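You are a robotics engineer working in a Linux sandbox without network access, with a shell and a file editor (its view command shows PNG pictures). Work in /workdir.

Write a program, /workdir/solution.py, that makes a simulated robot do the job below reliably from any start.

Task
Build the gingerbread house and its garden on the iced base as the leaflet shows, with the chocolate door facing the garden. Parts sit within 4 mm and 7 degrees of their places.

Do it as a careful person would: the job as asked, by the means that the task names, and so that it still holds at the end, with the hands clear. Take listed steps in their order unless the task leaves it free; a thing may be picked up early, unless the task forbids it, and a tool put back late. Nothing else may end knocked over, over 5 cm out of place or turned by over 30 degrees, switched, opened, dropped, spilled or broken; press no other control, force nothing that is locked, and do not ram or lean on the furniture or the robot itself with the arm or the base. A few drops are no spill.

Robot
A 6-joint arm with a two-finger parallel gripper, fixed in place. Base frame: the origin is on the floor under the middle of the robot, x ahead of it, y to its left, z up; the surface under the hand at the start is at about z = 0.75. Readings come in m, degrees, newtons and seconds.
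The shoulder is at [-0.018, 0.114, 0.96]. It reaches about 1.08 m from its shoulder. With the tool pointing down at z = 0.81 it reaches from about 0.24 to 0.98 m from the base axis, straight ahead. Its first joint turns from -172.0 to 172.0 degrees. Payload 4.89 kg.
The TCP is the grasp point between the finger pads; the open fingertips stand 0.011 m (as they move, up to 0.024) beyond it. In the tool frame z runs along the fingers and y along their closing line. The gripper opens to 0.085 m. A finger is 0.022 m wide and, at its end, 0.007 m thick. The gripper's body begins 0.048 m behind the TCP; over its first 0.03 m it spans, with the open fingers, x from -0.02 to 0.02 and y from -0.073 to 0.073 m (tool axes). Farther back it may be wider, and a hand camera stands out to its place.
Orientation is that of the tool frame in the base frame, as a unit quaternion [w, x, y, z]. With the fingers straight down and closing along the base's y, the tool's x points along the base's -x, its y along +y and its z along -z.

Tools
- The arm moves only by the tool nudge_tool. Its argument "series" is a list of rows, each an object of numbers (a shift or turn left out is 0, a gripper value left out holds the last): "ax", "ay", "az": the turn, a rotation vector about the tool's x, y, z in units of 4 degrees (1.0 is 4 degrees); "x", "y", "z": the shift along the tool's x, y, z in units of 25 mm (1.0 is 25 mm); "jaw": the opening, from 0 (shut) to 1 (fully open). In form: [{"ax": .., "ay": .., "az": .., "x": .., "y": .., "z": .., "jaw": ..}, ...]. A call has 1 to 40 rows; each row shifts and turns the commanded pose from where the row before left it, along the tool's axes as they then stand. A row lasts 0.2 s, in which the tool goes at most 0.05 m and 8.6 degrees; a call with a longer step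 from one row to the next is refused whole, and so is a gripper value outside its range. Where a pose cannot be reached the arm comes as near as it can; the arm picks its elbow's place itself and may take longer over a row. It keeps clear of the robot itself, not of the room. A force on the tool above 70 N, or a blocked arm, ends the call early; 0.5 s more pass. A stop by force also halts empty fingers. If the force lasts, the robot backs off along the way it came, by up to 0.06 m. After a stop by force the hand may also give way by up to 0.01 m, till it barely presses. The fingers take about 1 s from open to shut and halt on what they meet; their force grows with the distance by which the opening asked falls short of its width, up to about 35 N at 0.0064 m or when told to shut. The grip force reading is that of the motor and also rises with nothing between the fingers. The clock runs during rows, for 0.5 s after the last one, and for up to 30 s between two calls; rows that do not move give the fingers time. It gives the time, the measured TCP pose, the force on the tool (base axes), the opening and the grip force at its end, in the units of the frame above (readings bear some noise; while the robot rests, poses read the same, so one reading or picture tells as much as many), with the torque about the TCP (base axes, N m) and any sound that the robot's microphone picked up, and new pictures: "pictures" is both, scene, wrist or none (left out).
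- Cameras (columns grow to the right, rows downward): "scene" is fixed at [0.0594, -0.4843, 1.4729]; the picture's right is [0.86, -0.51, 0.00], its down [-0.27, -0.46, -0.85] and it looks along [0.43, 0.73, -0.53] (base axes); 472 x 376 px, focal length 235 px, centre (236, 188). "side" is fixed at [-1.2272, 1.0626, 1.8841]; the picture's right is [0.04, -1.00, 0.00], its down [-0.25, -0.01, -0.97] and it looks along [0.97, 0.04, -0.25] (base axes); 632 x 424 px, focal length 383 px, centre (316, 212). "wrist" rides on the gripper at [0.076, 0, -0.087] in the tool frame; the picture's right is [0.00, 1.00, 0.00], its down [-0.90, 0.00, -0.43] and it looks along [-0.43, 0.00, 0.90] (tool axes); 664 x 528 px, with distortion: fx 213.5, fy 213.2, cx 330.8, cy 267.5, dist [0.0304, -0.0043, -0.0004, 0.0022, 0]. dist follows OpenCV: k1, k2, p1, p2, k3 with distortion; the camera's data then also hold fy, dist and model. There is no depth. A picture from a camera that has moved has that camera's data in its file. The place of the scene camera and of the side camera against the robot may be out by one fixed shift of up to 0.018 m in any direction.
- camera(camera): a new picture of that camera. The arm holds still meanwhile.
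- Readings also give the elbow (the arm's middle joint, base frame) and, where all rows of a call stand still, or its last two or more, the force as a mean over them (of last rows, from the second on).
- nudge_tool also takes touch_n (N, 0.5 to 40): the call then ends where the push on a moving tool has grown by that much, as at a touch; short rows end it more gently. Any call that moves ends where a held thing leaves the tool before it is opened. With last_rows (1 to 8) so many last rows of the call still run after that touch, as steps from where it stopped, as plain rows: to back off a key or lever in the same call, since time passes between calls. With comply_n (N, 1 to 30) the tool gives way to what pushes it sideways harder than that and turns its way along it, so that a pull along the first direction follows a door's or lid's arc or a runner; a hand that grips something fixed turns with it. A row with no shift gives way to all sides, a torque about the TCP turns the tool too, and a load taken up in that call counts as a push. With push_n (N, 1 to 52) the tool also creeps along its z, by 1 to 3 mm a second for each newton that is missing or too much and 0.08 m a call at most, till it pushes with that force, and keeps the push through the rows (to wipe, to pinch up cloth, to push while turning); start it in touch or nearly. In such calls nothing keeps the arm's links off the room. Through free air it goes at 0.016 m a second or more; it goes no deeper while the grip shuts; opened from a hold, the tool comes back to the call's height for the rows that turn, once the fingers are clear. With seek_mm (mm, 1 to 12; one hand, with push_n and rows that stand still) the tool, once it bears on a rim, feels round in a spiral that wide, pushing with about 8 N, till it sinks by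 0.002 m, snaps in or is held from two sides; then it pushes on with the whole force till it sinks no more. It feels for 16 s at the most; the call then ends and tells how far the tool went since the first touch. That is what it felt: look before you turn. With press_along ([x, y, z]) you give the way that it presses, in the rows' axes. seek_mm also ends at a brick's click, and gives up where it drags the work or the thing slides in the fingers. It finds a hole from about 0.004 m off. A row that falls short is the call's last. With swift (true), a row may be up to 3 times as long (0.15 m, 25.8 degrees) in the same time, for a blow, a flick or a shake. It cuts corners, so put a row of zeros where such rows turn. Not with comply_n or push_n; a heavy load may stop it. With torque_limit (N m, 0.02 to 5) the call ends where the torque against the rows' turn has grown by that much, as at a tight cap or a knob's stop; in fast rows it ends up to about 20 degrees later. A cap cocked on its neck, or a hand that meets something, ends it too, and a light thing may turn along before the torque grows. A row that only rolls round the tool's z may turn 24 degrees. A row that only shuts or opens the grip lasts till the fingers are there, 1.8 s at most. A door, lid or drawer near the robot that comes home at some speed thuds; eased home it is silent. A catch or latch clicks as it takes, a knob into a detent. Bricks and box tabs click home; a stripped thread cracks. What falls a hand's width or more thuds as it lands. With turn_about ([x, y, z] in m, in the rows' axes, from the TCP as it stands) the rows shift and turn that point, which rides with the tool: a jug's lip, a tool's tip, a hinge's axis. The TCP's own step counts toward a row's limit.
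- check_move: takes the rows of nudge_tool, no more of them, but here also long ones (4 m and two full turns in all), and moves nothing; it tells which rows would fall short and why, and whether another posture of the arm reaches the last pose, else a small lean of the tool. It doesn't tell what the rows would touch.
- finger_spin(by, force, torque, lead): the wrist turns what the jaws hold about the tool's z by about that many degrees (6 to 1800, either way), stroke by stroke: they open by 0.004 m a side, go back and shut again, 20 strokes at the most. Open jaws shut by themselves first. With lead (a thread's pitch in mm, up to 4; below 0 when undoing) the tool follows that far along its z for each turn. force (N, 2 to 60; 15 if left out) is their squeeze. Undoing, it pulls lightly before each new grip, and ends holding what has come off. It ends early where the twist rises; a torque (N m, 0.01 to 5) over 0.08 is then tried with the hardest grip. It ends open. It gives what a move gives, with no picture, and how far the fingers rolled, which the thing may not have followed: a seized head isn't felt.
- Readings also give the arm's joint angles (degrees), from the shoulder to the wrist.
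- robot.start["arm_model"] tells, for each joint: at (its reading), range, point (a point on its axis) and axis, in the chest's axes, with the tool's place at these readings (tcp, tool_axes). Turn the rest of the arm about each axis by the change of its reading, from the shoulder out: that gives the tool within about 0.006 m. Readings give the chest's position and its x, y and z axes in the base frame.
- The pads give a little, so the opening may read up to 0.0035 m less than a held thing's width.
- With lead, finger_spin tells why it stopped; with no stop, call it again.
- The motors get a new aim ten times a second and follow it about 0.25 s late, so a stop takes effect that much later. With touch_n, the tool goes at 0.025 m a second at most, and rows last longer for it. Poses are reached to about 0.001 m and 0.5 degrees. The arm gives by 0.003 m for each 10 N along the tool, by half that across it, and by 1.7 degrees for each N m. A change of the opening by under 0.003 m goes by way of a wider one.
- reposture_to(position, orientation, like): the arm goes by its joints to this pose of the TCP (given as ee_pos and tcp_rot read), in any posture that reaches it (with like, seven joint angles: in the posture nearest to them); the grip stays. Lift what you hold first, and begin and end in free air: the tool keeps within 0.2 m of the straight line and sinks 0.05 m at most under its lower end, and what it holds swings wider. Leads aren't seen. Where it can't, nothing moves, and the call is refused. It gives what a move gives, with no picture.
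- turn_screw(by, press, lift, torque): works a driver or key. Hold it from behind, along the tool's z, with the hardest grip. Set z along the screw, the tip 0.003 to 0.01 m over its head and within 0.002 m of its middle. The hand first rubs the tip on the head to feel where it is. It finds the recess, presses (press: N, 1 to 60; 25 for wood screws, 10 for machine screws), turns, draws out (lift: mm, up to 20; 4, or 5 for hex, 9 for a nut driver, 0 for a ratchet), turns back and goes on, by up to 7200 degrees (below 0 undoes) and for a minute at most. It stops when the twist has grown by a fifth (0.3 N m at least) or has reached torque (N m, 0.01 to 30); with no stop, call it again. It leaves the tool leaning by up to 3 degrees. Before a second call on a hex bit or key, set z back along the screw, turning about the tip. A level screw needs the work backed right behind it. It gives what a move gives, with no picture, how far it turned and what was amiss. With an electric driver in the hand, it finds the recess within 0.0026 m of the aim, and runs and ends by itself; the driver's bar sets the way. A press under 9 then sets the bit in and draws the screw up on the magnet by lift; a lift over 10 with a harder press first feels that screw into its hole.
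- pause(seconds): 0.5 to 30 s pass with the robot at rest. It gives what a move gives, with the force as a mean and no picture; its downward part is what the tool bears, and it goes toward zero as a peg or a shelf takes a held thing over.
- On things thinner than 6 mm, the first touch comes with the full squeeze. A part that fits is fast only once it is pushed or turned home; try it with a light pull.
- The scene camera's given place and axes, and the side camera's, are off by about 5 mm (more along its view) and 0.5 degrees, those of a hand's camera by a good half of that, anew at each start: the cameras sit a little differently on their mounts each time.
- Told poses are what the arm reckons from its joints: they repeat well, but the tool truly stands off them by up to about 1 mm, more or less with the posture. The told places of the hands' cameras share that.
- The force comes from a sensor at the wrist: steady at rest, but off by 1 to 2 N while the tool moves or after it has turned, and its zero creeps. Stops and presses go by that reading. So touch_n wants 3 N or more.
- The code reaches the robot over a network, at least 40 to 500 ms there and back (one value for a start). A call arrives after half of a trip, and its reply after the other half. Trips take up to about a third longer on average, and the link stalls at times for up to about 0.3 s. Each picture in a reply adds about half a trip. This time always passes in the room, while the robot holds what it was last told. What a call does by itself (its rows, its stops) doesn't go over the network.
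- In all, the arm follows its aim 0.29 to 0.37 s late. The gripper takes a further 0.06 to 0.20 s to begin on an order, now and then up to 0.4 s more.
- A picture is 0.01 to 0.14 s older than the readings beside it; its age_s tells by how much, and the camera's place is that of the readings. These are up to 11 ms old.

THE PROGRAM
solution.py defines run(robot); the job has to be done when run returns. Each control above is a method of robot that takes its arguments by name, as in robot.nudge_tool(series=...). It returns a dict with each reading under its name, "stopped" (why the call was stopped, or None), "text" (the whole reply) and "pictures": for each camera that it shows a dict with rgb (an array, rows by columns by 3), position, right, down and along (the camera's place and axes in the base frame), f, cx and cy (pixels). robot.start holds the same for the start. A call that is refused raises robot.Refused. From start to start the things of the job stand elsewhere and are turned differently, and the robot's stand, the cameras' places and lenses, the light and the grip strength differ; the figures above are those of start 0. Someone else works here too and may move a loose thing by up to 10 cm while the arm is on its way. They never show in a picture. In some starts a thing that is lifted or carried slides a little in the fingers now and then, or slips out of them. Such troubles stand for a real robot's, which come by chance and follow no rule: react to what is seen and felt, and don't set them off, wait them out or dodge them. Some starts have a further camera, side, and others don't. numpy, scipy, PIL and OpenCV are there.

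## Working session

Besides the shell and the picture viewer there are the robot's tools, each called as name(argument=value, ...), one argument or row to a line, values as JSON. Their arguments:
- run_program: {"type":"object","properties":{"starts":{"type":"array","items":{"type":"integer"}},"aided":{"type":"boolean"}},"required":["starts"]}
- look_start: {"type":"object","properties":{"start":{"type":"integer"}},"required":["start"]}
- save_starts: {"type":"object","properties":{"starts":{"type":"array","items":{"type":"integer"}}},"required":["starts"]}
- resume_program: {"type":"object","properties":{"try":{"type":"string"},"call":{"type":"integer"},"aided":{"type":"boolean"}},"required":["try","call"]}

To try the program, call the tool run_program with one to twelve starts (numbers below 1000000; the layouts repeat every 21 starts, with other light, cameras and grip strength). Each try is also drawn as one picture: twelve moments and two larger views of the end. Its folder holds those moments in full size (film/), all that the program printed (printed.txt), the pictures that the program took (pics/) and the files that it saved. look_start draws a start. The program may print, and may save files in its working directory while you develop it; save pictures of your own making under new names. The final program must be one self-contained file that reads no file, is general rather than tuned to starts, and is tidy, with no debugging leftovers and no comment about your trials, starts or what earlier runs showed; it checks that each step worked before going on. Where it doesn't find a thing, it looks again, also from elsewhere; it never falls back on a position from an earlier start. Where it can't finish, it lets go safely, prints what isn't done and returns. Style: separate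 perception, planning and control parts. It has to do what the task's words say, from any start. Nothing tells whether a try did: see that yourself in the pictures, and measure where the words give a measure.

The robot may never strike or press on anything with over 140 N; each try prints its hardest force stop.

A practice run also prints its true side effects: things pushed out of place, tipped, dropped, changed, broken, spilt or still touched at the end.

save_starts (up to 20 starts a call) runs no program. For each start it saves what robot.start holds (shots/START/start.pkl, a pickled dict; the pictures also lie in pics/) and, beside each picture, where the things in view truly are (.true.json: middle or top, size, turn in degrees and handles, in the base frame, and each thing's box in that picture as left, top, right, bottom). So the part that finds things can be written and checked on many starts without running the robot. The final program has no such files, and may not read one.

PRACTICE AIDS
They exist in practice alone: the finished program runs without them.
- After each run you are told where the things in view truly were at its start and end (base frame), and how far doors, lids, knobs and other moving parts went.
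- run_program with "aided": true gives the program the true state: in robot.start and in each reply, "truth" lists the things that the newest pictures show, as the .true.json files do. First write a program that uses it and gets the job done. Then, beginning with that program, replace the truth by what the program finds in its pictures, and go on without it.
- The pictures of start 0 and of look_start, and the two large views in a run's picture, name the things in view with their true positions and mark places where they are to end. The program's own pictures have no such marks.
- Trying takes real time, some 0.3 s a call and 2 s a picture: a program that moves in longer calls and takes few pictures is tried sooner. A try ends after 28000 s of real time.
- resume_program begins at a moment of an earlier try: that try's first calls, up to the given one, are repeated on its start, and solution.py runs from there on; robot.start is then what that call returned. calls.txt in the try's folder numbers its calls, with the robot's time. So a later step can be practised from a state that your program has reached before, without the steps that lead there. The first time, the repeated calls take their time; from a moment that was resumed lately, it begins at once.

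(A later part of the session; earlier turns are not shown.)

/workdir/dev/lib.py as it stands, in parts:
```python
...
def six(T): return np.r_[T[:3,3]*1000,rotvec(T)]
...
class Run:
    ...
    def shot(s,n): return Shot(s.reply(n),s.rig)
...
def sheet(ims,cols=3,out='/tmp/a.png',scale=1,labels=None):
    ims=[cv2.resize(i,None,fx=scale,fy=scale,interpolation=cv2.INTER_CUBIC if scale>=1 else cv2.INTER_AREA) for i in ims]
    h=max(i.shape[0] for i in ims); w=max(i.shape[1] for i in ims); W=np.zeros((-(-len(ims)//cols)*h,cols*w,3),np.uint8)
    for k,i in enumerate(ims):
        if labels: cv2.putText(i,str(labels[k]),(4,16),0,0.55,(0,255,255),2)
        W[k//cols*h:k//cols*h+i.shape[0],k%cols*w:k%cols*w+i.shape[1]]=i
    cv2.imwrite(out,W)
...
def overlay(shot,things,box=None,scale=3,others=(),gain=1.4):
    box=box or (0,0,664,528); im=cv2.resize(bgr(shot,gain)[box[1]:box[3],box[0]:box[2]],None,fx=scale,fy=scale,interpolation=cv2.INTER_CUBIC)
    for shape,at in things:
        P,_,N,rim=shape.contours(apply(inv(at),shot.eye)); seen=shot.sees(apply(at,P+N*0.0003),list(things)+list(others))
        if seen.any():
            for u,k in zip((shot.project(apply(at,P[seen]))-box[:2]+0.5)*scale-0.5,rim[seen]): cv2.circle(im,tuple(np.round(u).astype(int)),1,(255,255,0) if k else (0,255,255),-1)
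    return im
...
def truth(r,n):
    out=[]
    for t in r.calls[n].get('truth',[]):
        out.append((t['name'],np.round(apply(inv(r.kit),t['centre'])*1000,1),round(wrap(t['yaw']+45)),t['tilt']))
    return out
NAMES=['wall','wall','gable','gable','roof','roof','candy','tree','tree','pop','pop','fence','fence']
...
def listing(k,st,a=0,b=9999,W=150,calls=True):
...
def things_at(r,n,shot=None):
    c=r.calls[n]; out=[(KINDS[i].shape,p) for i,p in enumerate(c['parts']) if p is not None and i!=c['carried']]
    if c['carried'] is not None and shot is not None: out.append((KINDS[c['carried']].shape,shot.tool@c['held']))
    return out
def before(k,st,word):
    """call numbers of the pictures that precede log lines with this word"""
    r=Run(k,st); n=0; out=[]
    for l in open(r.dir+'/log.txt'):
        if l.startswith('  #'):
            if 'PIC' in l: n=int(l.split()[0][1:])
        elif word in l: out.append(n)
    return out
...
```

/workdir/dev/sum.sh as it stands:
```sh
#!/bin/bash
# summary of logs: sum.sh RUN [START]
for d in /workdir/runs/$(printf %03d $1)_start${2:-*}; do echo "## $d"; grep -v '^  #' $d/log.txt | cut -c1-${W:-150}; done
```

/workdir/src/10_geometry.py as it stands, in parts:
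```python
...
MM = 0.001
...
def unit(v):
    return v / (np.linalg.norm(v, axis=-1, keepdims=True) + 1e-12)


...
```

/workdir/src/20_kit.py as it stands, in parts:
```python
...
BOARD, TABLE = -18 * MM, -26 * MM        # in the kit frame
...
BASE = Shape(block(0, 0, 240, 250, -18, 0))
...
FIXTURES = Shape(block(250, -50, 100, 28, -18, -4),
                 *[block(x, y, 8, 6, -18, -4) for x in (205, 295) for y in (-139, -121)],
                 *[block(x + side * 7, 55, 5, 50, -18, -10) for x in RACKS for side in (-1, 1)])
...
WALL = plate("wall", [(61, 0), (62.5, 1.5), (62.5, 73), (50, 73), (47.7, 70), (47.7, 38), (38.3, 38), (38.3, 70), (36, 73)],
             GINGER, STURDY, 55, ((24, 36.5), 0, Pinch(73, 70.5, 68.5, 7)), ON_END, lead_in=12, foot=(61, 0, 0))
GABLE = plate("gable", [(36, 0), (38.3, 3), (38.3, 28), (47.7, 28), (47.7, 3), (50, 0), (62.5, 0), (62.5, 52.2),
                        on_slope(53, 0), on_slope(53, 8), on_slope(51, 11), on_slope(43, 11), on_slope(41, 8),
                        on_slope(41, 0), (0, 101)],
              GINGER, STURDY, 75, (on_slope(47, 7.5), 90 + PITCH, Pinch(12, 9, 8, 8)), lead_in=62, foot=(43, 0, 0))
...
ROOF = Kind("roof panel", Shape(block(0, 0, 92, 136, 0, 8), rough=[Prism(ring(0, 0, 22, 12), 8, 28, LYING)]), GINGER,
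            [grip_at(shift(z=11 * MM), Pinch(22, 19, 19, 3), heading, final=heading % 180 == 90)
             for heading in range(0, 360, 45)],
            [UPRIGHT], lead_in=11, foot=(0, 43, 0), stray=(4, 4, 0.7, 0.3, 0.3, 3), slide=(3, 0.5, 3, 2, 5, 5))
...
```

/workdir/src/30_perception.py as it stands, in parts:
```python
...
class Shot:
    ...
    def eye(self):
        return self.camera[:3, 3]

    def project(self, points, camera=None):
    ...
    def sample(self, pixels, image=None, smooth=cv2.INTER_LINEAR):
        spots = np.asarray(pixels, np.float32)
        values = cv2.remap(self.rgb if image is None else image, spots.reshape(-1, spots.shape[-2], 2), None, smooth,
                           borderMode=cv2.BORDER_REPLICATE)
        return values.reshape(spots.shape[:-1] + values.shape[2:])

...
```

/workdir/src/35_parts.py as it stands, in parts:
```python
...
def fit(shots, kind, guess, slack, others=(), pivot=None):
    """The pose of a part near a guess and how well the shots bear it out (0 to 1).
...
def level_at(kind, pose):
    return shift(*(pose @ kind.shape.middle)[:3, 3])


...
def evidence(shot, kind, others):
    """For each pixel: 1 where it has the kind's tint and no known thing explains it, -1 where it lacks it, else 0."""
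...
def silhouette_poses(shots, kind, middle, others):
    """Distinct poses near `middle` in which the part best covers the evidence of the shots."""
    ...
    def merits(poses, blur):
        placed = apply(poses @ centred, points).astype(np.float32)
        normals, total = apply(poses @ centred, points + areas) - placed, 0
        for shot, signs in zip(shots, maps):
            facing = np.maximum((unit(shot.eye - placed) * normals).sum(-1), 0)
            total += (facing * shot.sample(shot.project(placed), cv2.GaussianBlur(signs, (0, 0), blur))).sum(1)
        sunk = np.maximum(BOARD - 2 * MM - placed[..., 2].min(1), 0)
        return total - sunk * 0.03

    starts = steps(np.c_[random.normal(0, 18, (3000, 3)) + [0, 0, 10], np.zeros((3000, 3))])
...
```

run_program(
  starts=[101,103,102],
  aided=true,
)

```text
start 101: the program ran to its end; ended at 77 s after 27 calls; force stops 0; side effects: none; picture: runs/023_start101/film.png
truly, at the start (base frame, m): gingerbread wall middle [0.587, 0.424, 0.794], turned -135.0 degrees; door gable middle [0.519, 0.492, 0.808], turned -135.0 degrees; roof panel middle [0.46, 0.318, 0.772], turned 135.0 degrees; biscuit tree middle [0.841, 0.17, 0.799], turned -135.0 degrees; gingerbread wall middle [0.555, 0.456, 0.794], turned -135.0 degrees; plain gable middle [0.484, 0.527, 0.808], turned -135.0 degrees; roof panel middle [0.371, 0.407, 0.772], turned 135.0 degrees; biscuit fence middle [0.94, 0.071, 0.78], turned -135.0 degrees; candy stick middle [0.76, -0.011, 0.77], turned 45.0 degrees
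truly, at the end (base frame, m): gingerbread wall middle [0.619, 0.39, 0.775], turned -135.0 degrees; door gable middle [0.519, 0.492, 0.808], turned -135.0 degrees; roof panel middle [0.46, 0.318, 0.772], turned 135.0 degrees; biscuit tree middle [0.841, 0.17, 0.799], turned -135.0 degrees; biscuit fence middle [0.909, 0.103, 0.78], turned -135.0 degrees; cake pop middle [0.746, 0.098, 0.766], turned 112.0 degrees; gingerbread wall middle [0.555, 0.456, 0.794], turned -135.0 degrees; plain gable middle [0.484, 0.527, 0.808], turned -135.0 degrees; roof panel middle [0.371, 0.407, 0.772], turned 135.0 degrees; biscuit tree middle [0.873, 0.138, 0.799], turned -135.0 degrees; biscuit fence middle [0.94, 0.071, 0.78], turned -135.0 degrees; iced base middle [0.675, 0.258, 0.767], turned -45.0 degrees; grey pastry board middle [0.661, 0.244, 0.761], turned -45.0 degrees; gingerbread leaflet middle [0.885, 0.47, 0.883], turned -48.0 degrees
Not done: there is no room to grip it

start 103: the program ran to its end; ended at 281 s after 109 calls; force stops 0; side effects: none; picture: runs/023_start103/film.png
truly, at the start (base frame, m): gingerbread wall middle [0.445, 0.424, 0.794], turned -135.0 degrees; door gable middle [0.377, 0.492, 0.808], turned -135.0 degrees; roof panel middle [0.318, 0.318, 0.772], turned 135.0 degrees; biscuit tree middle [0.7, 0.17, 0.799], turned -135.0 degrees; biscuit fence middle [0.767, 0.103, 0.78], turned -135.0 degrees; cake pop middle [0.594, 0.088, 0.766], turned -123.0 degrees; gingerbread wall middle [0.414, 0.456, 0.794], turned -135.0 degrees; plain gable middle [0.343, 0.527, 0.808], turned -135.0 degrees; roof panel middle [0.23, 0.407, 0.772], turned 135.0 degrees; biscuit tree middle [0.732, 0.138, 0.799], turned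 -135.0 degrees; biscuit fence middle [0.799, 0.071, 0.78], turned -135.0 degrees; cake pop middle [0.537, 0.018, 0.766], turned -174.0 degrees; candy stick middle [0.619, -0.011, 0.77], turned 45.0 degrees
truly, at the end (base frame, m): gingerbread wall middle [0.592, 0.256, 0.801], turned -135.0 degrees; door gable middle [0.531, 0.255, 0.826], turned -45.0 degrees; roof panel middle [0.594, 0.253, 0.859], turned 135.0 degrees; biscuit tree middle [0.7, 0.17, 0.799], turned -135.0 degrees; biscuit fence middle [0.767, 0.103, 0.78], turned -135.0 degrees; cake pop middle [0.594, 0.088, 0.766], turned -123.0 degrees; gingerbread wall middle [0.532, 0.317, 0.801], turned -135.0 degrees; plain gable middle [0.593, 0.317, 0.826], turned 135.0 degrees; roof panel middle [0.275, 0.451, 0.772], turned 135.0 degrees; biscuit tree middle [0.732, 0.138, 0.799], turned -135.0 degrees; biscuit fence middle [0.799, 0.071, 0.78], turned -135.0 degrees; cake pop middle [0.537, 0.018, 0.766], turned -174.0 degrees; candy stick middle [0.619, -0.011, 0.77], turned 45.0 degrees; iced base middle [0.534, 0.258, 0.767], turned -45.0 degrees; grey pastry board middle [0.52, 0.244, 0.761], turned -45.0 degrees
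Not done: there is no room to grip it

start 102: the program ran to its end; ended at 847 s after 391 calls; force stops 0; side effects: none; picture: runs/023_start102/film.png
truly, at the start (base frame, m): gingerbread wall middle [0.375, 0.424, 0.794], turned -135.0 degrees; door gable middle [0.307, 0.493, 0.808], turned -135.0 degrees; roof panel middle [0.247, 0.318, 0.772], turned 135.0 degrees; biscuit tree middle [0.629, 0.17, 0.799], turned -135.0 degrees; biscuit fence middle [0.697, 0.103, 0.78], turned -135.0 degrees; cake pop middle [0.42, 0.056, 0.765], turned 131.0 degrees; gingerbread wall middle [0.343, 0.456, 0.794], turned -135.0 degrees; plain gable middle [0.272, 0.527, 0.808], turned -135.0 degrees; roof panel middle [0.159, 0.407, 0.772], turned 135.0 degrees; biscuit tree middle [0.661, 0.138, 0.799], turned -135.0 degrees; biscuit fence middle [0.728, 0.071, 0.78], turned -135.0 degrees; cake pop middle [0.662, 0.213, 0.766], turned -138.0 degrees; candy stick middle [0.548, -0.011, 0.77], turned 45.0 degrees; iced base middle [0.463, 0.258, 0.767], turned -45.0 degrees; grey pastry board middle [0.449, 0.244, 0.761], turned -45.0 degrees; gingerbread leaflet middle [0.663, 0.488, 0.883], turned -46.0 degrees
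truly, at the end (base frame, m): gingerbread wall middle [0.521, 0.256, 0.801], turned -135.0 degrees; door gable middle [0.354, 0.445, 0.774], turned -128.0 degrees; roof panel middle [0.247, 0.318, 0.772], turned 135.0 degrees; biscuit tree middle [0.629, 0.17, 0.799], turned -135.0 degrees; biscuit fence middle [0.696, 0.103, 0.78], turned -135.0 degrees; cake pop middle [0.42, 0.054, 0.765], turned 132.0 degrees; gingerbread wall middle [0.461, 0.316, 0.801], turned -135.0 degrees; plain gable middle [0.272, 0.527, 0.808], turned -135.0 degrees; roof panel middle [0.159, 0.407, 0.772], turned 135.0 degrees; biscuit tree middle [0.661, 0.138, 0.799], turned -135.0 degrees; biscuit fence middle [0.728, 0.071, 0.78], turned -135.0 degrees; cake pop middle [0.662, 0.213, 0.766], turned -138.0 degrees; candy stick middle [0.548, -0.011, 0.77], turned 45.0 degrees; iced base middle [0.463, 0.258, 0.767], turned -45.0 degrees; grey pastry board middle [0.449, 0.244, 0.761], turned -45.0 degrees; gingerbread leaflet middle [0.663, 0.488, 0.883], turned -46.0 degrees
Not done: it would not go into its place
```

```bash
cd /workdir/dev; cat > /tmp/t.py <<'E'
from lib import *
listing(23,101,14,40,170)
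print(); listing(23,103,92,120,170)
E
python3 - < /tmp/t.py; W=170 ./sum.sh 23 102 | head -90
```

```text
 #14 t51.4 n3 [-179.57 55.53 98.67] h90 l0 F[0.1, -2.0, -1.4] w0.0204 g0.1 
 #15 t54.1 n10 [-180.20 56.02 62.27] h90 l0 F[-0.1, 0.1, -0.1] w0.0204 g0.0 touch_n=4 
 #16 t55.4 n1 [-180.20 56.02 62.27] h90 l0 F[-0.1, 0.4, 0.2] w0.0076 g19.8 
 #17 t55.4 c [-180.20 56.02 62.27] h90 l0 F[-0.1, 0.4, 0.2] w0.0076 g19.8 PIC taken 
 #18 t57.2 n5 [-179.99 54.96 76.17] h90 l0 F[0.0, 0.2, -0.9] w0.0076 g19.5 PIC TRUE [ 1.40  0.20  0.60] tilt 0 yaw -90
  follow 1.0 [-0.02 -0.00 0.05 0.00 0.01 -0.00] 1.0 0.061
 #19 t60.9 n33 [-135.65 52.28 91.17] h90 l0 F[0.4, -0.2, -0.4] w0.0036 g0.0 stopped in row 9: the held thing left the tool; the commanded pose is now the measured o 
 #20 t60.9 c [-135.65 52.28 91.17] h90 l0 F[0.4, -0.2, -0.4] w0.0036 g0.0 PIC taken TRUE [-1.30 -2.10 48.60] tilt 68 yaw -90
  follow 0.47 [-5.18 0.00 2.27 0.00 4.74 -0.00] 0.8 7.052
trouble: it slipped out of the fingers
 #21 t62.8 n1 [-136.64 52.00 90.97] h90 l0 F[0.2, -0.1, 0.1] w0.0144 g0.0 
 #22 t64.7 n6 [-137.42 52.07 136.57] h90 l0 F[0.4, -0.1, -0.2] w0.0144 g0.0 PIC 
 #23 t66.0 n3 [-137.63 52.00 149.87] h90 l0 F[0.1, 0.0, 0.1] w0.0144 g0.1 
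 #24 t68.7 n5 [-134.98 71.52 139.57] h90 l0 F[-0.3, -0.2, 0.3] w0.0404 g0.1 PIC 
 #25 t71.2 n6 [-183.30 84.65 135.37] h90 l10 F[0.0, -0.3, -0.4] w0.0404 g0.1 PIC 
 #26 t74.1 n7 [-82.82 84.63 134.97] h90 l10 F[0.4, -0.1, -0.2] w0.0404 g0.0 PIC 
 #27 t76.6 n7 [-132.85 -6.12 134.47] h90 l5 F[0.2, 0.3, 0.2] w0.0404 g0.1 PIC 
search wall [-132.97  44.48  0.00] [-166.89  52.95 -15.36 -52.64  52.44 -78.60] 0.906
TROUBLE there is no room to grip it
real time 130.087 cpu 64.46 3.13.15 (main, Aug 5 2026, 12:25:43) [GCC 15.3.0]

 #92 t233.7 n10 [-194.72 -109.99 17.33] h90 l0 F[-0.3, 0.2, -0.6] w0.0334 g0.1 touch_n=4 
 #93 t235.0 n1 [-194.72 -109.99 17.43] h90 l0 F[-0.4, 0.2, -0.1] w0.0217 g6.7 
 #94 t235.0 c [-194.72 -109.99 17.43] h90 l0 F[-0.4, 0.2, -0.1] w0.0217 g6.7 PIC taken 
 #95 t236.9 n5 [-194.79 -110.06 31.83] h90 l0 F[0.1, 0.1, -1.8] w0.0217 g6.7 PIC TRUE [ 0.10  0.10 -0.20] tilt 0 yaw -180
  follow 0.97 [-0.05 0.00 0.04 -0.03 0.01 -0.03] 0.97 0.073
 #96 t247.9 n40 [ 71.97 15.79 129.53] h90 l37 F[0.3, -0.8, -1.8] w0.0217 g7.3 
 #97 t249.6 n5 [ 67.58 40.68 123.03] h90 l38 F[0.8, -0.6, -1.0] w0.0217 g7.1 
 #98 t251.1 n4 [ 69.56 39.69 112.03] h90 l38 F[0.4, -1.3, -0.5] w0.0217 g7.2 PIC TRUE [-0.10 -0.10 -0.70] tilt 38 yaw -180
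  follow 0.94 [-0.05 -0.03 0.09 0.05 -0.01 0.02] 0.94 0.121
  register [ 0.21 0.05 0.16 0.02 0.00 0.02] 282
 #99 t253.8 n4 [ 66.88 39.41 111.13] h90 l38 F[0.5, -0.8, -1.3] w0.0217 g7.5 
 #100 t255.3 n4 [ 67.30 40.40 110.53] h90 l38 F[0.3, -0.5, -1.0] w0.0217 g6.7 
 #101 t256.8 n4 [ 67.94 40.19 111.33] h90 l38 F[0.2, -0.8, -1.2] w0.0217 g7.1 
  align 2 [ 0.60 0.17 0.52] 0.28
 #102 t259.8 n11 [ 59.31 39.48 100.43] h90 l38 F[0.5, 0.0, -0.2] w0.0217 g6.9 PIC touch_n=5 TRUE [ 0.40 -0.00 -0.20] tilt 38 yaw -180
  follow 0.95 [-0.14 -0.01 0.01 0.12 0.76 0.25] 0.96 0.656
  seated [ 0.10 -0.48 0.38 -0.09 -0.12 0.00] [ 0.10 -0.48 0.31 0.10 -0.48 0.44]
 #103 t262.2 n1 [ 59.31 39.48 100.43] h90 l38 F[0.7, 0.2, 0.4] w0.0293 g0.1 
 #104 t264.2 n6 [ 86.61 40.19 135.13] h90 l38 F[0.3, 0.0, 0.4] w0.0293 g0.1 PIC 
  inspect [ 0.43 -0.43 -0.70 0.01 0.02 0.10] 0.926 0.984
===== roof panel
 #105 t269.4 n17 [-319.88 -111.29 63.63] h90 l0 F[-0.5, 0.6, 0.8] w0.0346 g0.2 PIC 
fit roof panel [-319.47 -121.60 -18.00  0.00  -0.00  0.11] [ 0.53 -11.60  0.00  0.00 -0.00  0.11] 0.492 grip 2 0.034 0.111 None
trouble: it is not where it was
 #106 t272.8 n7 [-319.60 -89.37 146.33] h90 l0 F[-0.8, 1.1, -0.4] w0.0403 g0.1 PIC 
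 #107 t275.6 n7 [-367.77 -24.25 145.43] h90 l10 F[-0.4, 1.1, 0.0] w0.0403 g0.2 PIC 
 #108 t278.3 n7 [-267.43 -23.03 146.33] h90 l10 F[-0.4, 1.5, 0.6] w0.0403 g0.1 PIC 
 #109 t281.1 n7 [-318.32 -113.98 146.43] h90 l5 F[0.0, 0.8, -0.3] w0.0403 g0.0 PIC 
search roof panel [-317.81 -63.61  0.00] [-317.80 -31.62 -49.84  -1.51 -28.84 177.42] 0.517
TROUBLE there is no room to grip it
real time 340.87 cpu 46.054 3.13.15 (main, Aug 5 2026, 12:25:43) [GCC 15.3.0]
## /workdir/runs/023_start102
spot 0.902
spot 0.913
calibrate [463.59 258.52 775.71   0.00   0.00 -44.96] [-2.74  0.90  0.76  0.32  0.03 -0.22] [ 0.98  1.00  1.04] 0.998
search cake pop [151.19 124.27 -19.74] [154.06 109.40  -6.02  -3.19 -79.55  -3.83] 0.937
search cake pop [150.88 125.90 -20.81] [153.99 109.46  -6.02  -3.02 -79.56  -3.63] 0.936
===== wall
fit wall [-179.90   55.55  -18.00   -0.00   -0.00   90.08] [ 0.55 -0.10  0.00 -0.00 -0.00  0.08] 0.951 grip 0 0.02 0.111 None
   follow 1.0 [ 0.02  0.00 -0.01 -0.00  0.01  0.00] 1.0 0.04
   follow 1.0 [ 0.51  0.00 -0.91 -0.00  0.69  0.00] 1.0 2.116
   register [-0.05 -0.19  0.04 -0.05 -0.04  0.03] 376
   align 2 [-0.17  0.08  0.16] 0.298
   follow 1.0 [-0.03  0.00  0.08 -0.00 -0.06  0.00] 1.0 0.174
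   seated [-0.21  0.54  0.96 -0.06 -0.07  0.22] [-0.21  0.77  1.04 -0.21  0.30  0.88]
   inspect [-0.39 -0.17  0.55 -0.11 -0.13  0.38] 0.732 0.927
===== wall
fit wall [-225.27   55.49  -18.00   -0.00   -0.00   90.08] [ 0.49  0.27  0.00 -0.00 -0.00  0.08] 0.927 grip 0 0.015 6.611 None
   follow 1.0 [-0.02  0.00  0.04 -0.00 -0.02 -0.00] 1.0 0.081
   follow 1.0 [ 0.55  0.00 -1.03 -0.00  0.75  0.00] 1.0 2.317
   register [-0.04 -0.14 -0.24 -0.05  0.02 -0.02] 334
   align 13 [ 0.15  0.16 -0.04] 0.545
   follow 1.0 [-0.00  0.00  0.00 -0.00 -0.00  0.00] 1.0 0.006
   seated [ 0.39 -0.26  1.16 -0.10 -0.11 -0.24] [ 0.39 -0.52  1.28  0.39 -0.00  1.05]
   inspect [ 0.02 -0.41  0.70  0.03 -0.21  0.16] 0.826 0.941
===== gable
door 1.0037591
fit gable [-275.13   55.62  -18.00    0.00    0.00  -89.95] [-0.62 -0.13  0.00 -0.00  0.00  0.05] 0.934 grip 1 0.02 0.111 None
   follow 1.0 [ 0.00  0.00 -0.01 -0.00  0.00 -0.00] 1.0 0.015
   follow 0.18 [-0.99 -0.00 -2.29 -0.00 -6.25  0.00] 0.55 12.636
trouble: it slipped out of the fingers
search gable [-213.94   44.43    0.00] [-256.08   50.04   -3.10   68.06   71.59   70.91] 0.872
fit gable [-256.44   50.63   -2.73   67.86   71.17   71.38] [ 0.60  0.37 -0.34 -0.48  0.08  0.24] 0.922 grip 46 0.024 14.717 [ 150.00 -140.00  -18.00    0.00    0.00   45
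trouble: the fingers did not get hold of it
fit gable [-256.54   48.40   -2.56   67.57   72.04   72.22] [-2.22  0.16 -0.21  0.18  1.10  0.17] 0.854 grip 39 0.024 15.28 [ 150.00 -140.00  -18.00    0.00    0.00   45.
trouble: the fingers did not get hold of it
fit gable [-257.06   49.48   -2.88   67.21   71.87   72.20] [ 1.11 -0.32 -0.45 -0.31 -0.03 -0.20] 0.907 grip 46 0.024 20.732 [ 150.00 -140.00  -18.00    0.00    0.00   45
trouble: the fingers did not get hold of it
fit gable [-257.00   48.93   -2.83   67.20   72.21   72.56] [-0.55  0.05  0.03  0.13  0.42  0.15] 0.83 grip 39 0.024 21.268 [ 150.00 -140.00  -18.00    0.00    0.00   45.
trouble: the fingers did not get hold of it
fit gable [-257.41   49.98   -2.77   67.44   71.40   71.97] [ 1.08  0.06 -0.33 -0.24 -0.90 -0.06] 0.891 grip 46 0.024 26.737 [ 150.00 -140.00  -18.00    0.00    0.00   45
trouble: the fingers did not get hold of it
fit gable [-257.60   49.34   -2.73   67.43   71.82   72.26] [-0.63  0.04 -0.23  0.19  0.43  0.09] 0.866 grip 39 0.024 27.273 [ 150.00 -140.00  -18.00    0.00    0.00   45
trouble: the fingers did not get hold of it
fit gable [-258.01   49.85   -2.72   67.09   71.96   72.42] [ 0.54  0.01 -0.38 -0.14  0.26 -0.14] 0.9 grip 46 0.024 32.732 [ 150.00 -140.00  -18.00    0.00    0.00   45.0
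trouble: the fingers did not get hold of it
fit gable [-258.26   50.11   -2.49   67.39   71.99   72.41] [ 0.27  0.23 -0.23  0.19 -0.06  0.17] 0.826 grip 39 0.024 33.265 [ 150.00 -140.00  -18.00    0.00    0.00   45
trouble: the fingers did not get hold of it
fit gable [-258.84   51.50   -2.83   67.17   71.80   72.27] [ 1.42 -0.34 -0.48 -0.21 -0.15 -0.19] 0.923 grip 46 0.024 38.734 [ 150.00 -140.00  -18.00    0.00    0.00   45
trouble: the fingers did not get hold of it
fit gable [-258.69   51.18   -2.52   67.16   72.28   72.75] [-0.33  0.31  0.14  0.19  0.59  0.20] 0.814 grip 39 0.024 39.268 [ 150.00 -140.00  -18.00    0.00    0.00   45
trouble: the fingers did not get hold of it
fit gable [-259.06   51.74   -2.86   66.93   72.29   72.69] [ 0.58 -0.35 -0.33 -0.12  0.03 -0.18] 0.89 grip 46 0.024 44.739 [ 150.00 -140.00  -18.00    0.00    0.00   45.
trouble: the fingers did not get hold of it
fit gable [-259.46   49.75   -2.73   66.65   73.09   73.56] [-1.95  0.14 -0.55  0.14  1.07  0.22] 0.795 grip 39 0.024 45.261 [ 150.00 -140.00  -18.00    0.00    0.00   45
trouble: the fingers did not get hold of it
fit gable [-259.93   49.99   -2.78   66.21   73.23   73.71] [ 0.29 -0.05 -0.44 -0.19  0.28 -0.21] 0.834 grip 46 0.024 50.751 [ 150.00 -140.00  -18.00    0.00    0.00   45
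trouble: the fingers did not get hold of it
TROUBLE it would not go into its place
real time 1158.276 cpu 73.668 3.13.15 (main, Aug  5 2026, 12:25:43) [GCC 15.3.0]
```

```bash
cd /workdir/dev; cat > /tmp/t.py <<'E'
from lib import *
n=before(23,102,'fit gable'); print(n)
listing(23,102,n[1]-8,n[1]+9,150)
r=Run(23,102); print(truth(r,n[1]))
ims=[]
for k,st,ns in ((23,101,(24,26)),(23,102,(n[1]-1,n[1])),(23,103,(106,108))):
    r=Run(k,st)
    for m in ns:
        s=r.shot(m); ims.append(overlay(s,things_at(r,max(r.calls) if st!=102 else n[1]+1),(130,20,530,340),1.6))
sheet(ims,3)
E
python3 - < /tmp/t.py
```

```text
[52, 67, 92, 117, 142, 167, 192, 217, 242, 267, 292, 317, 342, 367]
 #59 t152.6 c [-203.60 41.98 105.29] h102 l0 F[0.2, 0.0, -0.8] w0.0045 g0.0 PIC taken TRUE [-10.80  -0.70  58.20] tilt 90 yaw -87
  follow 0.18 [-0.99 -0.00 -2.29 -0.00 -6.25 0.00] 0.55 12.636
trouble: it slipped out of the fingers
 #60 t154.8 n1 [-205.02 42.40 104.69] h102 l0 F[0.1, 0.2, -1.2] w0.0143 g0.1 
 #61 t156.8 n6 [-205.79 42.90 149.79] h102 l0 F[-0.1, 0.1, -0.8] w0.0143 g0.0 PIC 
 #62 t158.2 n3 [-205.79 42.90 149.69] h102 l0 F[-0.1, 0.1, -1.1] w0.0143 g0.1 
 #63 t160.6 n6 [-204.09 60.86 139.89] h90 l0 F[0.3, -0.2, -0.8] w0.0403 g0.1 PIC 
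 #64 t163.1 n6 [-264.39 85.01 135.39] h90 l10 F[-0.1, -0.3, -0.8] w0.0403 g0.2 PIC 
 #65 t166.0 n7 [-163.77 83.46 134.99] h90 l10 F[-0.4, 0.1, -0.6] w0.0403 g0.0 PIC 
 #66 t168.8 n7 [-213.88 -4.75 135.09] h90 l5 F[0.9, 0.8, 0.2] w0.0403 g0.1 PIC 
search gable [-213.94  44.43  0.00] [-256.08  50.04  -3.10  68.06  71.59  70.91] 0.872
 #67 t182.1 n17 [-166.93 5.26 64.19] h144 l48 F[1.7, 0.0, 2.2] w0.0235 g0.1 PIC 
fit gable [-256.44  50.63  -2.73  67.86  71.17  71.38] [ 0.60 0.37 -0.34 -0.48 0.08 0.24] 0.922 grip 46 0.024 14.717 [ 150.00 -140.00 -18.00 
 #68 t184.7 n3 [-167.99 7.31 57.99] h144 l48 F[1.9, -0.3, 1.9] w0.0235 g0.0 
 #69 t187.5 n10 [-167.92 6.11 19.59] h144 l48 F[0.3, -0.4, 0.1] w0.0235 g0.1 touch_n=4 
 #70 t188.9 n1 [-167.92 6.11 19.59] h144 l48 F[0.1, -0.4, 0.5] w0.0132 g12.9 
 #71 t190.5 n2 [-167.85 6.04 19.59] h144 l48 F[0.4, -0.5, 0.3] w0.0132 g16.5 
 #72 t192.1 n2 [-167.77 6.11 19.59] h144 l48 F[0.2, -0.5, 0.4] w0.0132 g17.5 
 #73 t193.7 n2 [-167.85 6.04 19.59] h144 l48 F[0.1, -0.7, 0.1] w0.0132 g18.2 
 #74 t195.5 n2 [-167.77 6.11 19.59] h144 l48 F[0.4, -0.5, 0.2] w0.0132 g19.8 
 #75 t197.1 n2 [-167.77 6.11 19.59] h144 l48 F[0.1, -0.4, 0.5] w0.0132 g18.8 
 #76 t198.7 n2 [-167.77 6.11 19.59] h144 l48 F[0.2, -0.3, 0.4] w0.0132 g18.3 
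[('gingerbread wall', array([ 42.40,  38.80,  25.30]), -90, 0), ('door gable', array([-205.10,   51.70,   -1.70]), -87, 90), ('roof panel', array([-195.30, -111.00,   -3.70]), -180, 0), ('biscuit tree', array([ 179.60,   54.30,   23.30]), -90, 0), ('biscuit fence', array([ 275.00,   54.90,    4.30]), -90, 0), ('cake pop', array([ 113.70, -174.10,  -10.70]), 176, 76), ('gingerbread wall', array([-42.50,  38.80,  25.30]), -90, 0), ('plain gable', array([-325.30,   54.60,   32.30]), -90, 0), ('roof panel', array([-320.40, -110.20,   -3.70]), -180, 0), ('biscuit tree', array([ 224.80,   54.20,   23.30]), -90, 0), ('biscuit fence', array([ 319.60,   54.20,    4.30]), -90, 0), ('cake pop', array([172.50, 108.00,  -9.70]), -93, 79), ('candy stick', array([ 250.20, -131.00,   -5.70]), 90, 90), ('iced base', array([-0.10, -0.80, -8.70]), 0, 0), ('grey pastry board', array([ -0.10, -20.60, -14.70]), 0, 0), ('gingerbread leaflet', array([-21.10, 303.30, 107.30]), -1, 0)]
```

View /tmp/a.png

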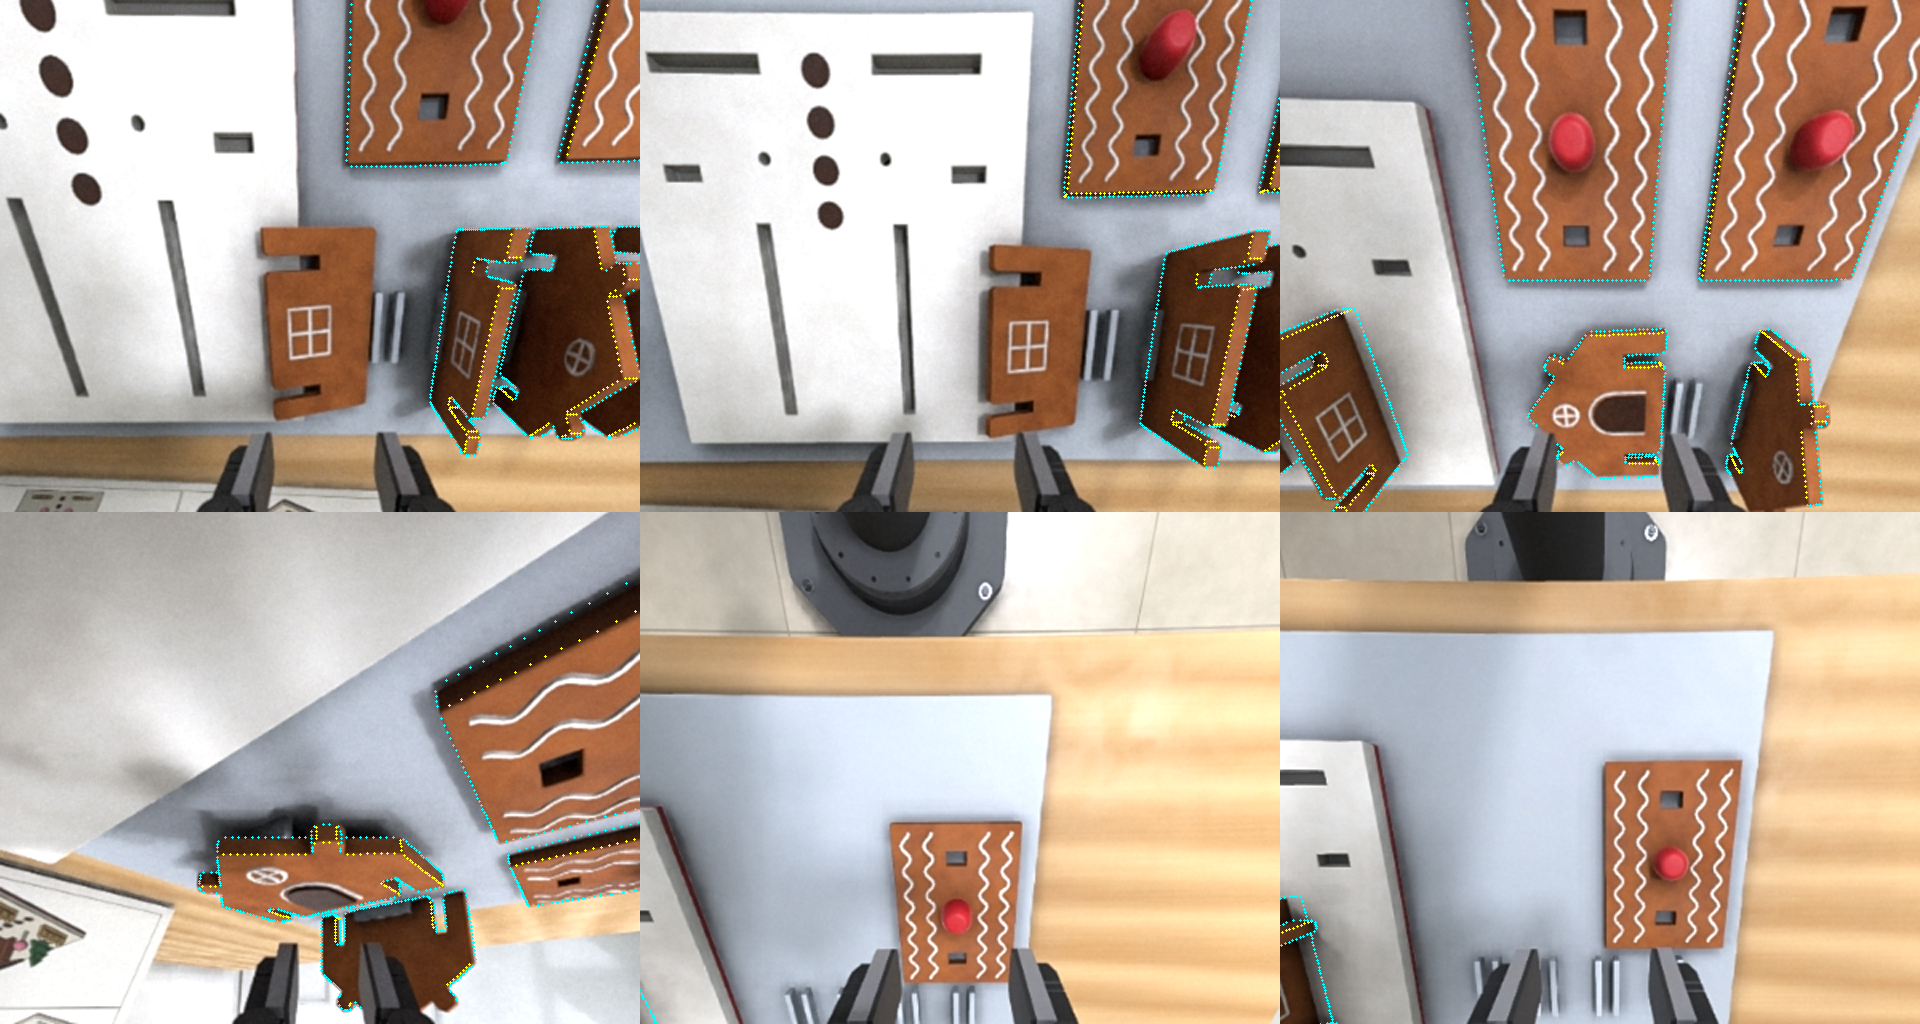

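```bash
cd /workdir && python3 - <<'E'
p='/workdir/src/35_parts.py'; s=open(p).read()
s=s.replace('''            facing = np.maximum((unit(shot.eye - placed) * normals).sum(-1), 0)
            total += (facing * shot.sample(shot.project(placed), cv2.GaussianBlur(signs, (0, 0), blur))).sum(1)
        sunk = np.maximum(BOARD - 2 * MM - placed[..., 2].min(1), 0)
        return total - sunk * 0.03
''','''            sight = shot.eye - placed
            spans = np.maximum((sight * normals).sum(-1), 0) / (sight ** 2).sum(-1) ** 1.5
            total += (spans * shot.sample(shot.project(placed), cv2.GaussianBlur(signs, (0, 0), blur))).sum(1)
        sunk = np.maximum(BOARD - 3 * MM - placed[..., 2].min(1), 0)
        return total - np.abs(total) * sunk / 0.05
''')
open(p,'w').write(s)
E
cd dev; cat > /tmp/t.py <<'E'
from lib import *
ims=[]
for st,ns,kind,mid,i in ((103,(106,107,108,109),ROOF,(-317.8,-63.6,0),5),(101,(24,25,26,27),WALL,(-133,44.5,0),0),(102,(63,64,65,66),GABLE,(-214,44,0),2)):
    r=Run(23,st); shots=[r.shot(n) for n in ns]; others=[(BASE,np.eye(4)),(FIXTURES,np.eye(4))]+things_at(r,ns[-1])
    t=time.time(); ps=silhouette_poses(shots,kind,np.array(mid)*MM,others); print(time.time()-t)
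    for g in ps:
        t=time.time(); p,s=fit(shots,kind,g,(2,2,3,3,3,3),others,level_at(kind,g)); print(six(g),six(p),(p@kind.shape.middle)[:3,3]*1000,round(s,2),round(time.time()-t,1))
    print([x for x in truth(r,ns[-1]) if NAMES[i] in x[0]])
    ims+= [cv2.cvtColor(((evidence(s,kind,others)+1)*127).astype(np.uint8),cv2.COLOR_GRAY2BGR) for s in shots]
sheet(ims,4,scale=0.6)
E
python3 - < /tmp/t.py
```

```text
2.4316353797912598
[-319.17  -48.44  -10.82   -2.35   -3.79 -179.29] [-319.23  -46.64  -18.07    0.12   -0.64 -179.97] [-319.25  -46.54   -4.07] 0.99 2.2
[-318.44  -47.25   17.14    1.02 -178.46    3.77] [-320.34  -49.60    5.23   -0.10 -170.76   -0.04] [-322.58  -49.59   -8.59] 0.55 1.8
[('roof panel', array([ 46.30,  39.20,  83.60]), -180, 38), ('roof panel', array([-319.30,  -46.40,   -3.40]), -180, 0)]
1.9488556385040283
[-166.70   50.40   -5.84   63.77   61.46   74.06] [-166.86   52.91  -15.29   52.31   52.53   78.32] [-133.13   52.92   -1.32] 0.91 3.0
[-94.63  49.64   5.75 -75.07 -76.26  63.28] [-98.36  53.20  10.65 -83.18 -83.85  58.98] [-132.74   53.00   -1.62] 0.51 2.4
[('gingerbread wall', array([-133.50,   53.10,   -1.20]), -90, 68), ('gingerbread wall', array([-225.40,   54.30,   17.80]), -90, 0)]
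1.8125884532928467
[-258.18   49.55    1.00   69.05   74.88   68.38] [-256.07   50.02   -2.99   67.98   71.63   70.84] [-205.63   52.36   -3.27] 0.88 2.4
[-157.50   54.62   -5.22  -66.63  -67.95   74.41] [-164.23   55.98   -9.34  -62.04  -66.91   76.08] [-214.18   52.10   -2.98] 0.28 2.4
[('door gable', array([-205.10,   51.70,   -1.70]), -87, 90), ('plain gable', array([-325.30,   54.60,   32.30]), -90, 0)]
```

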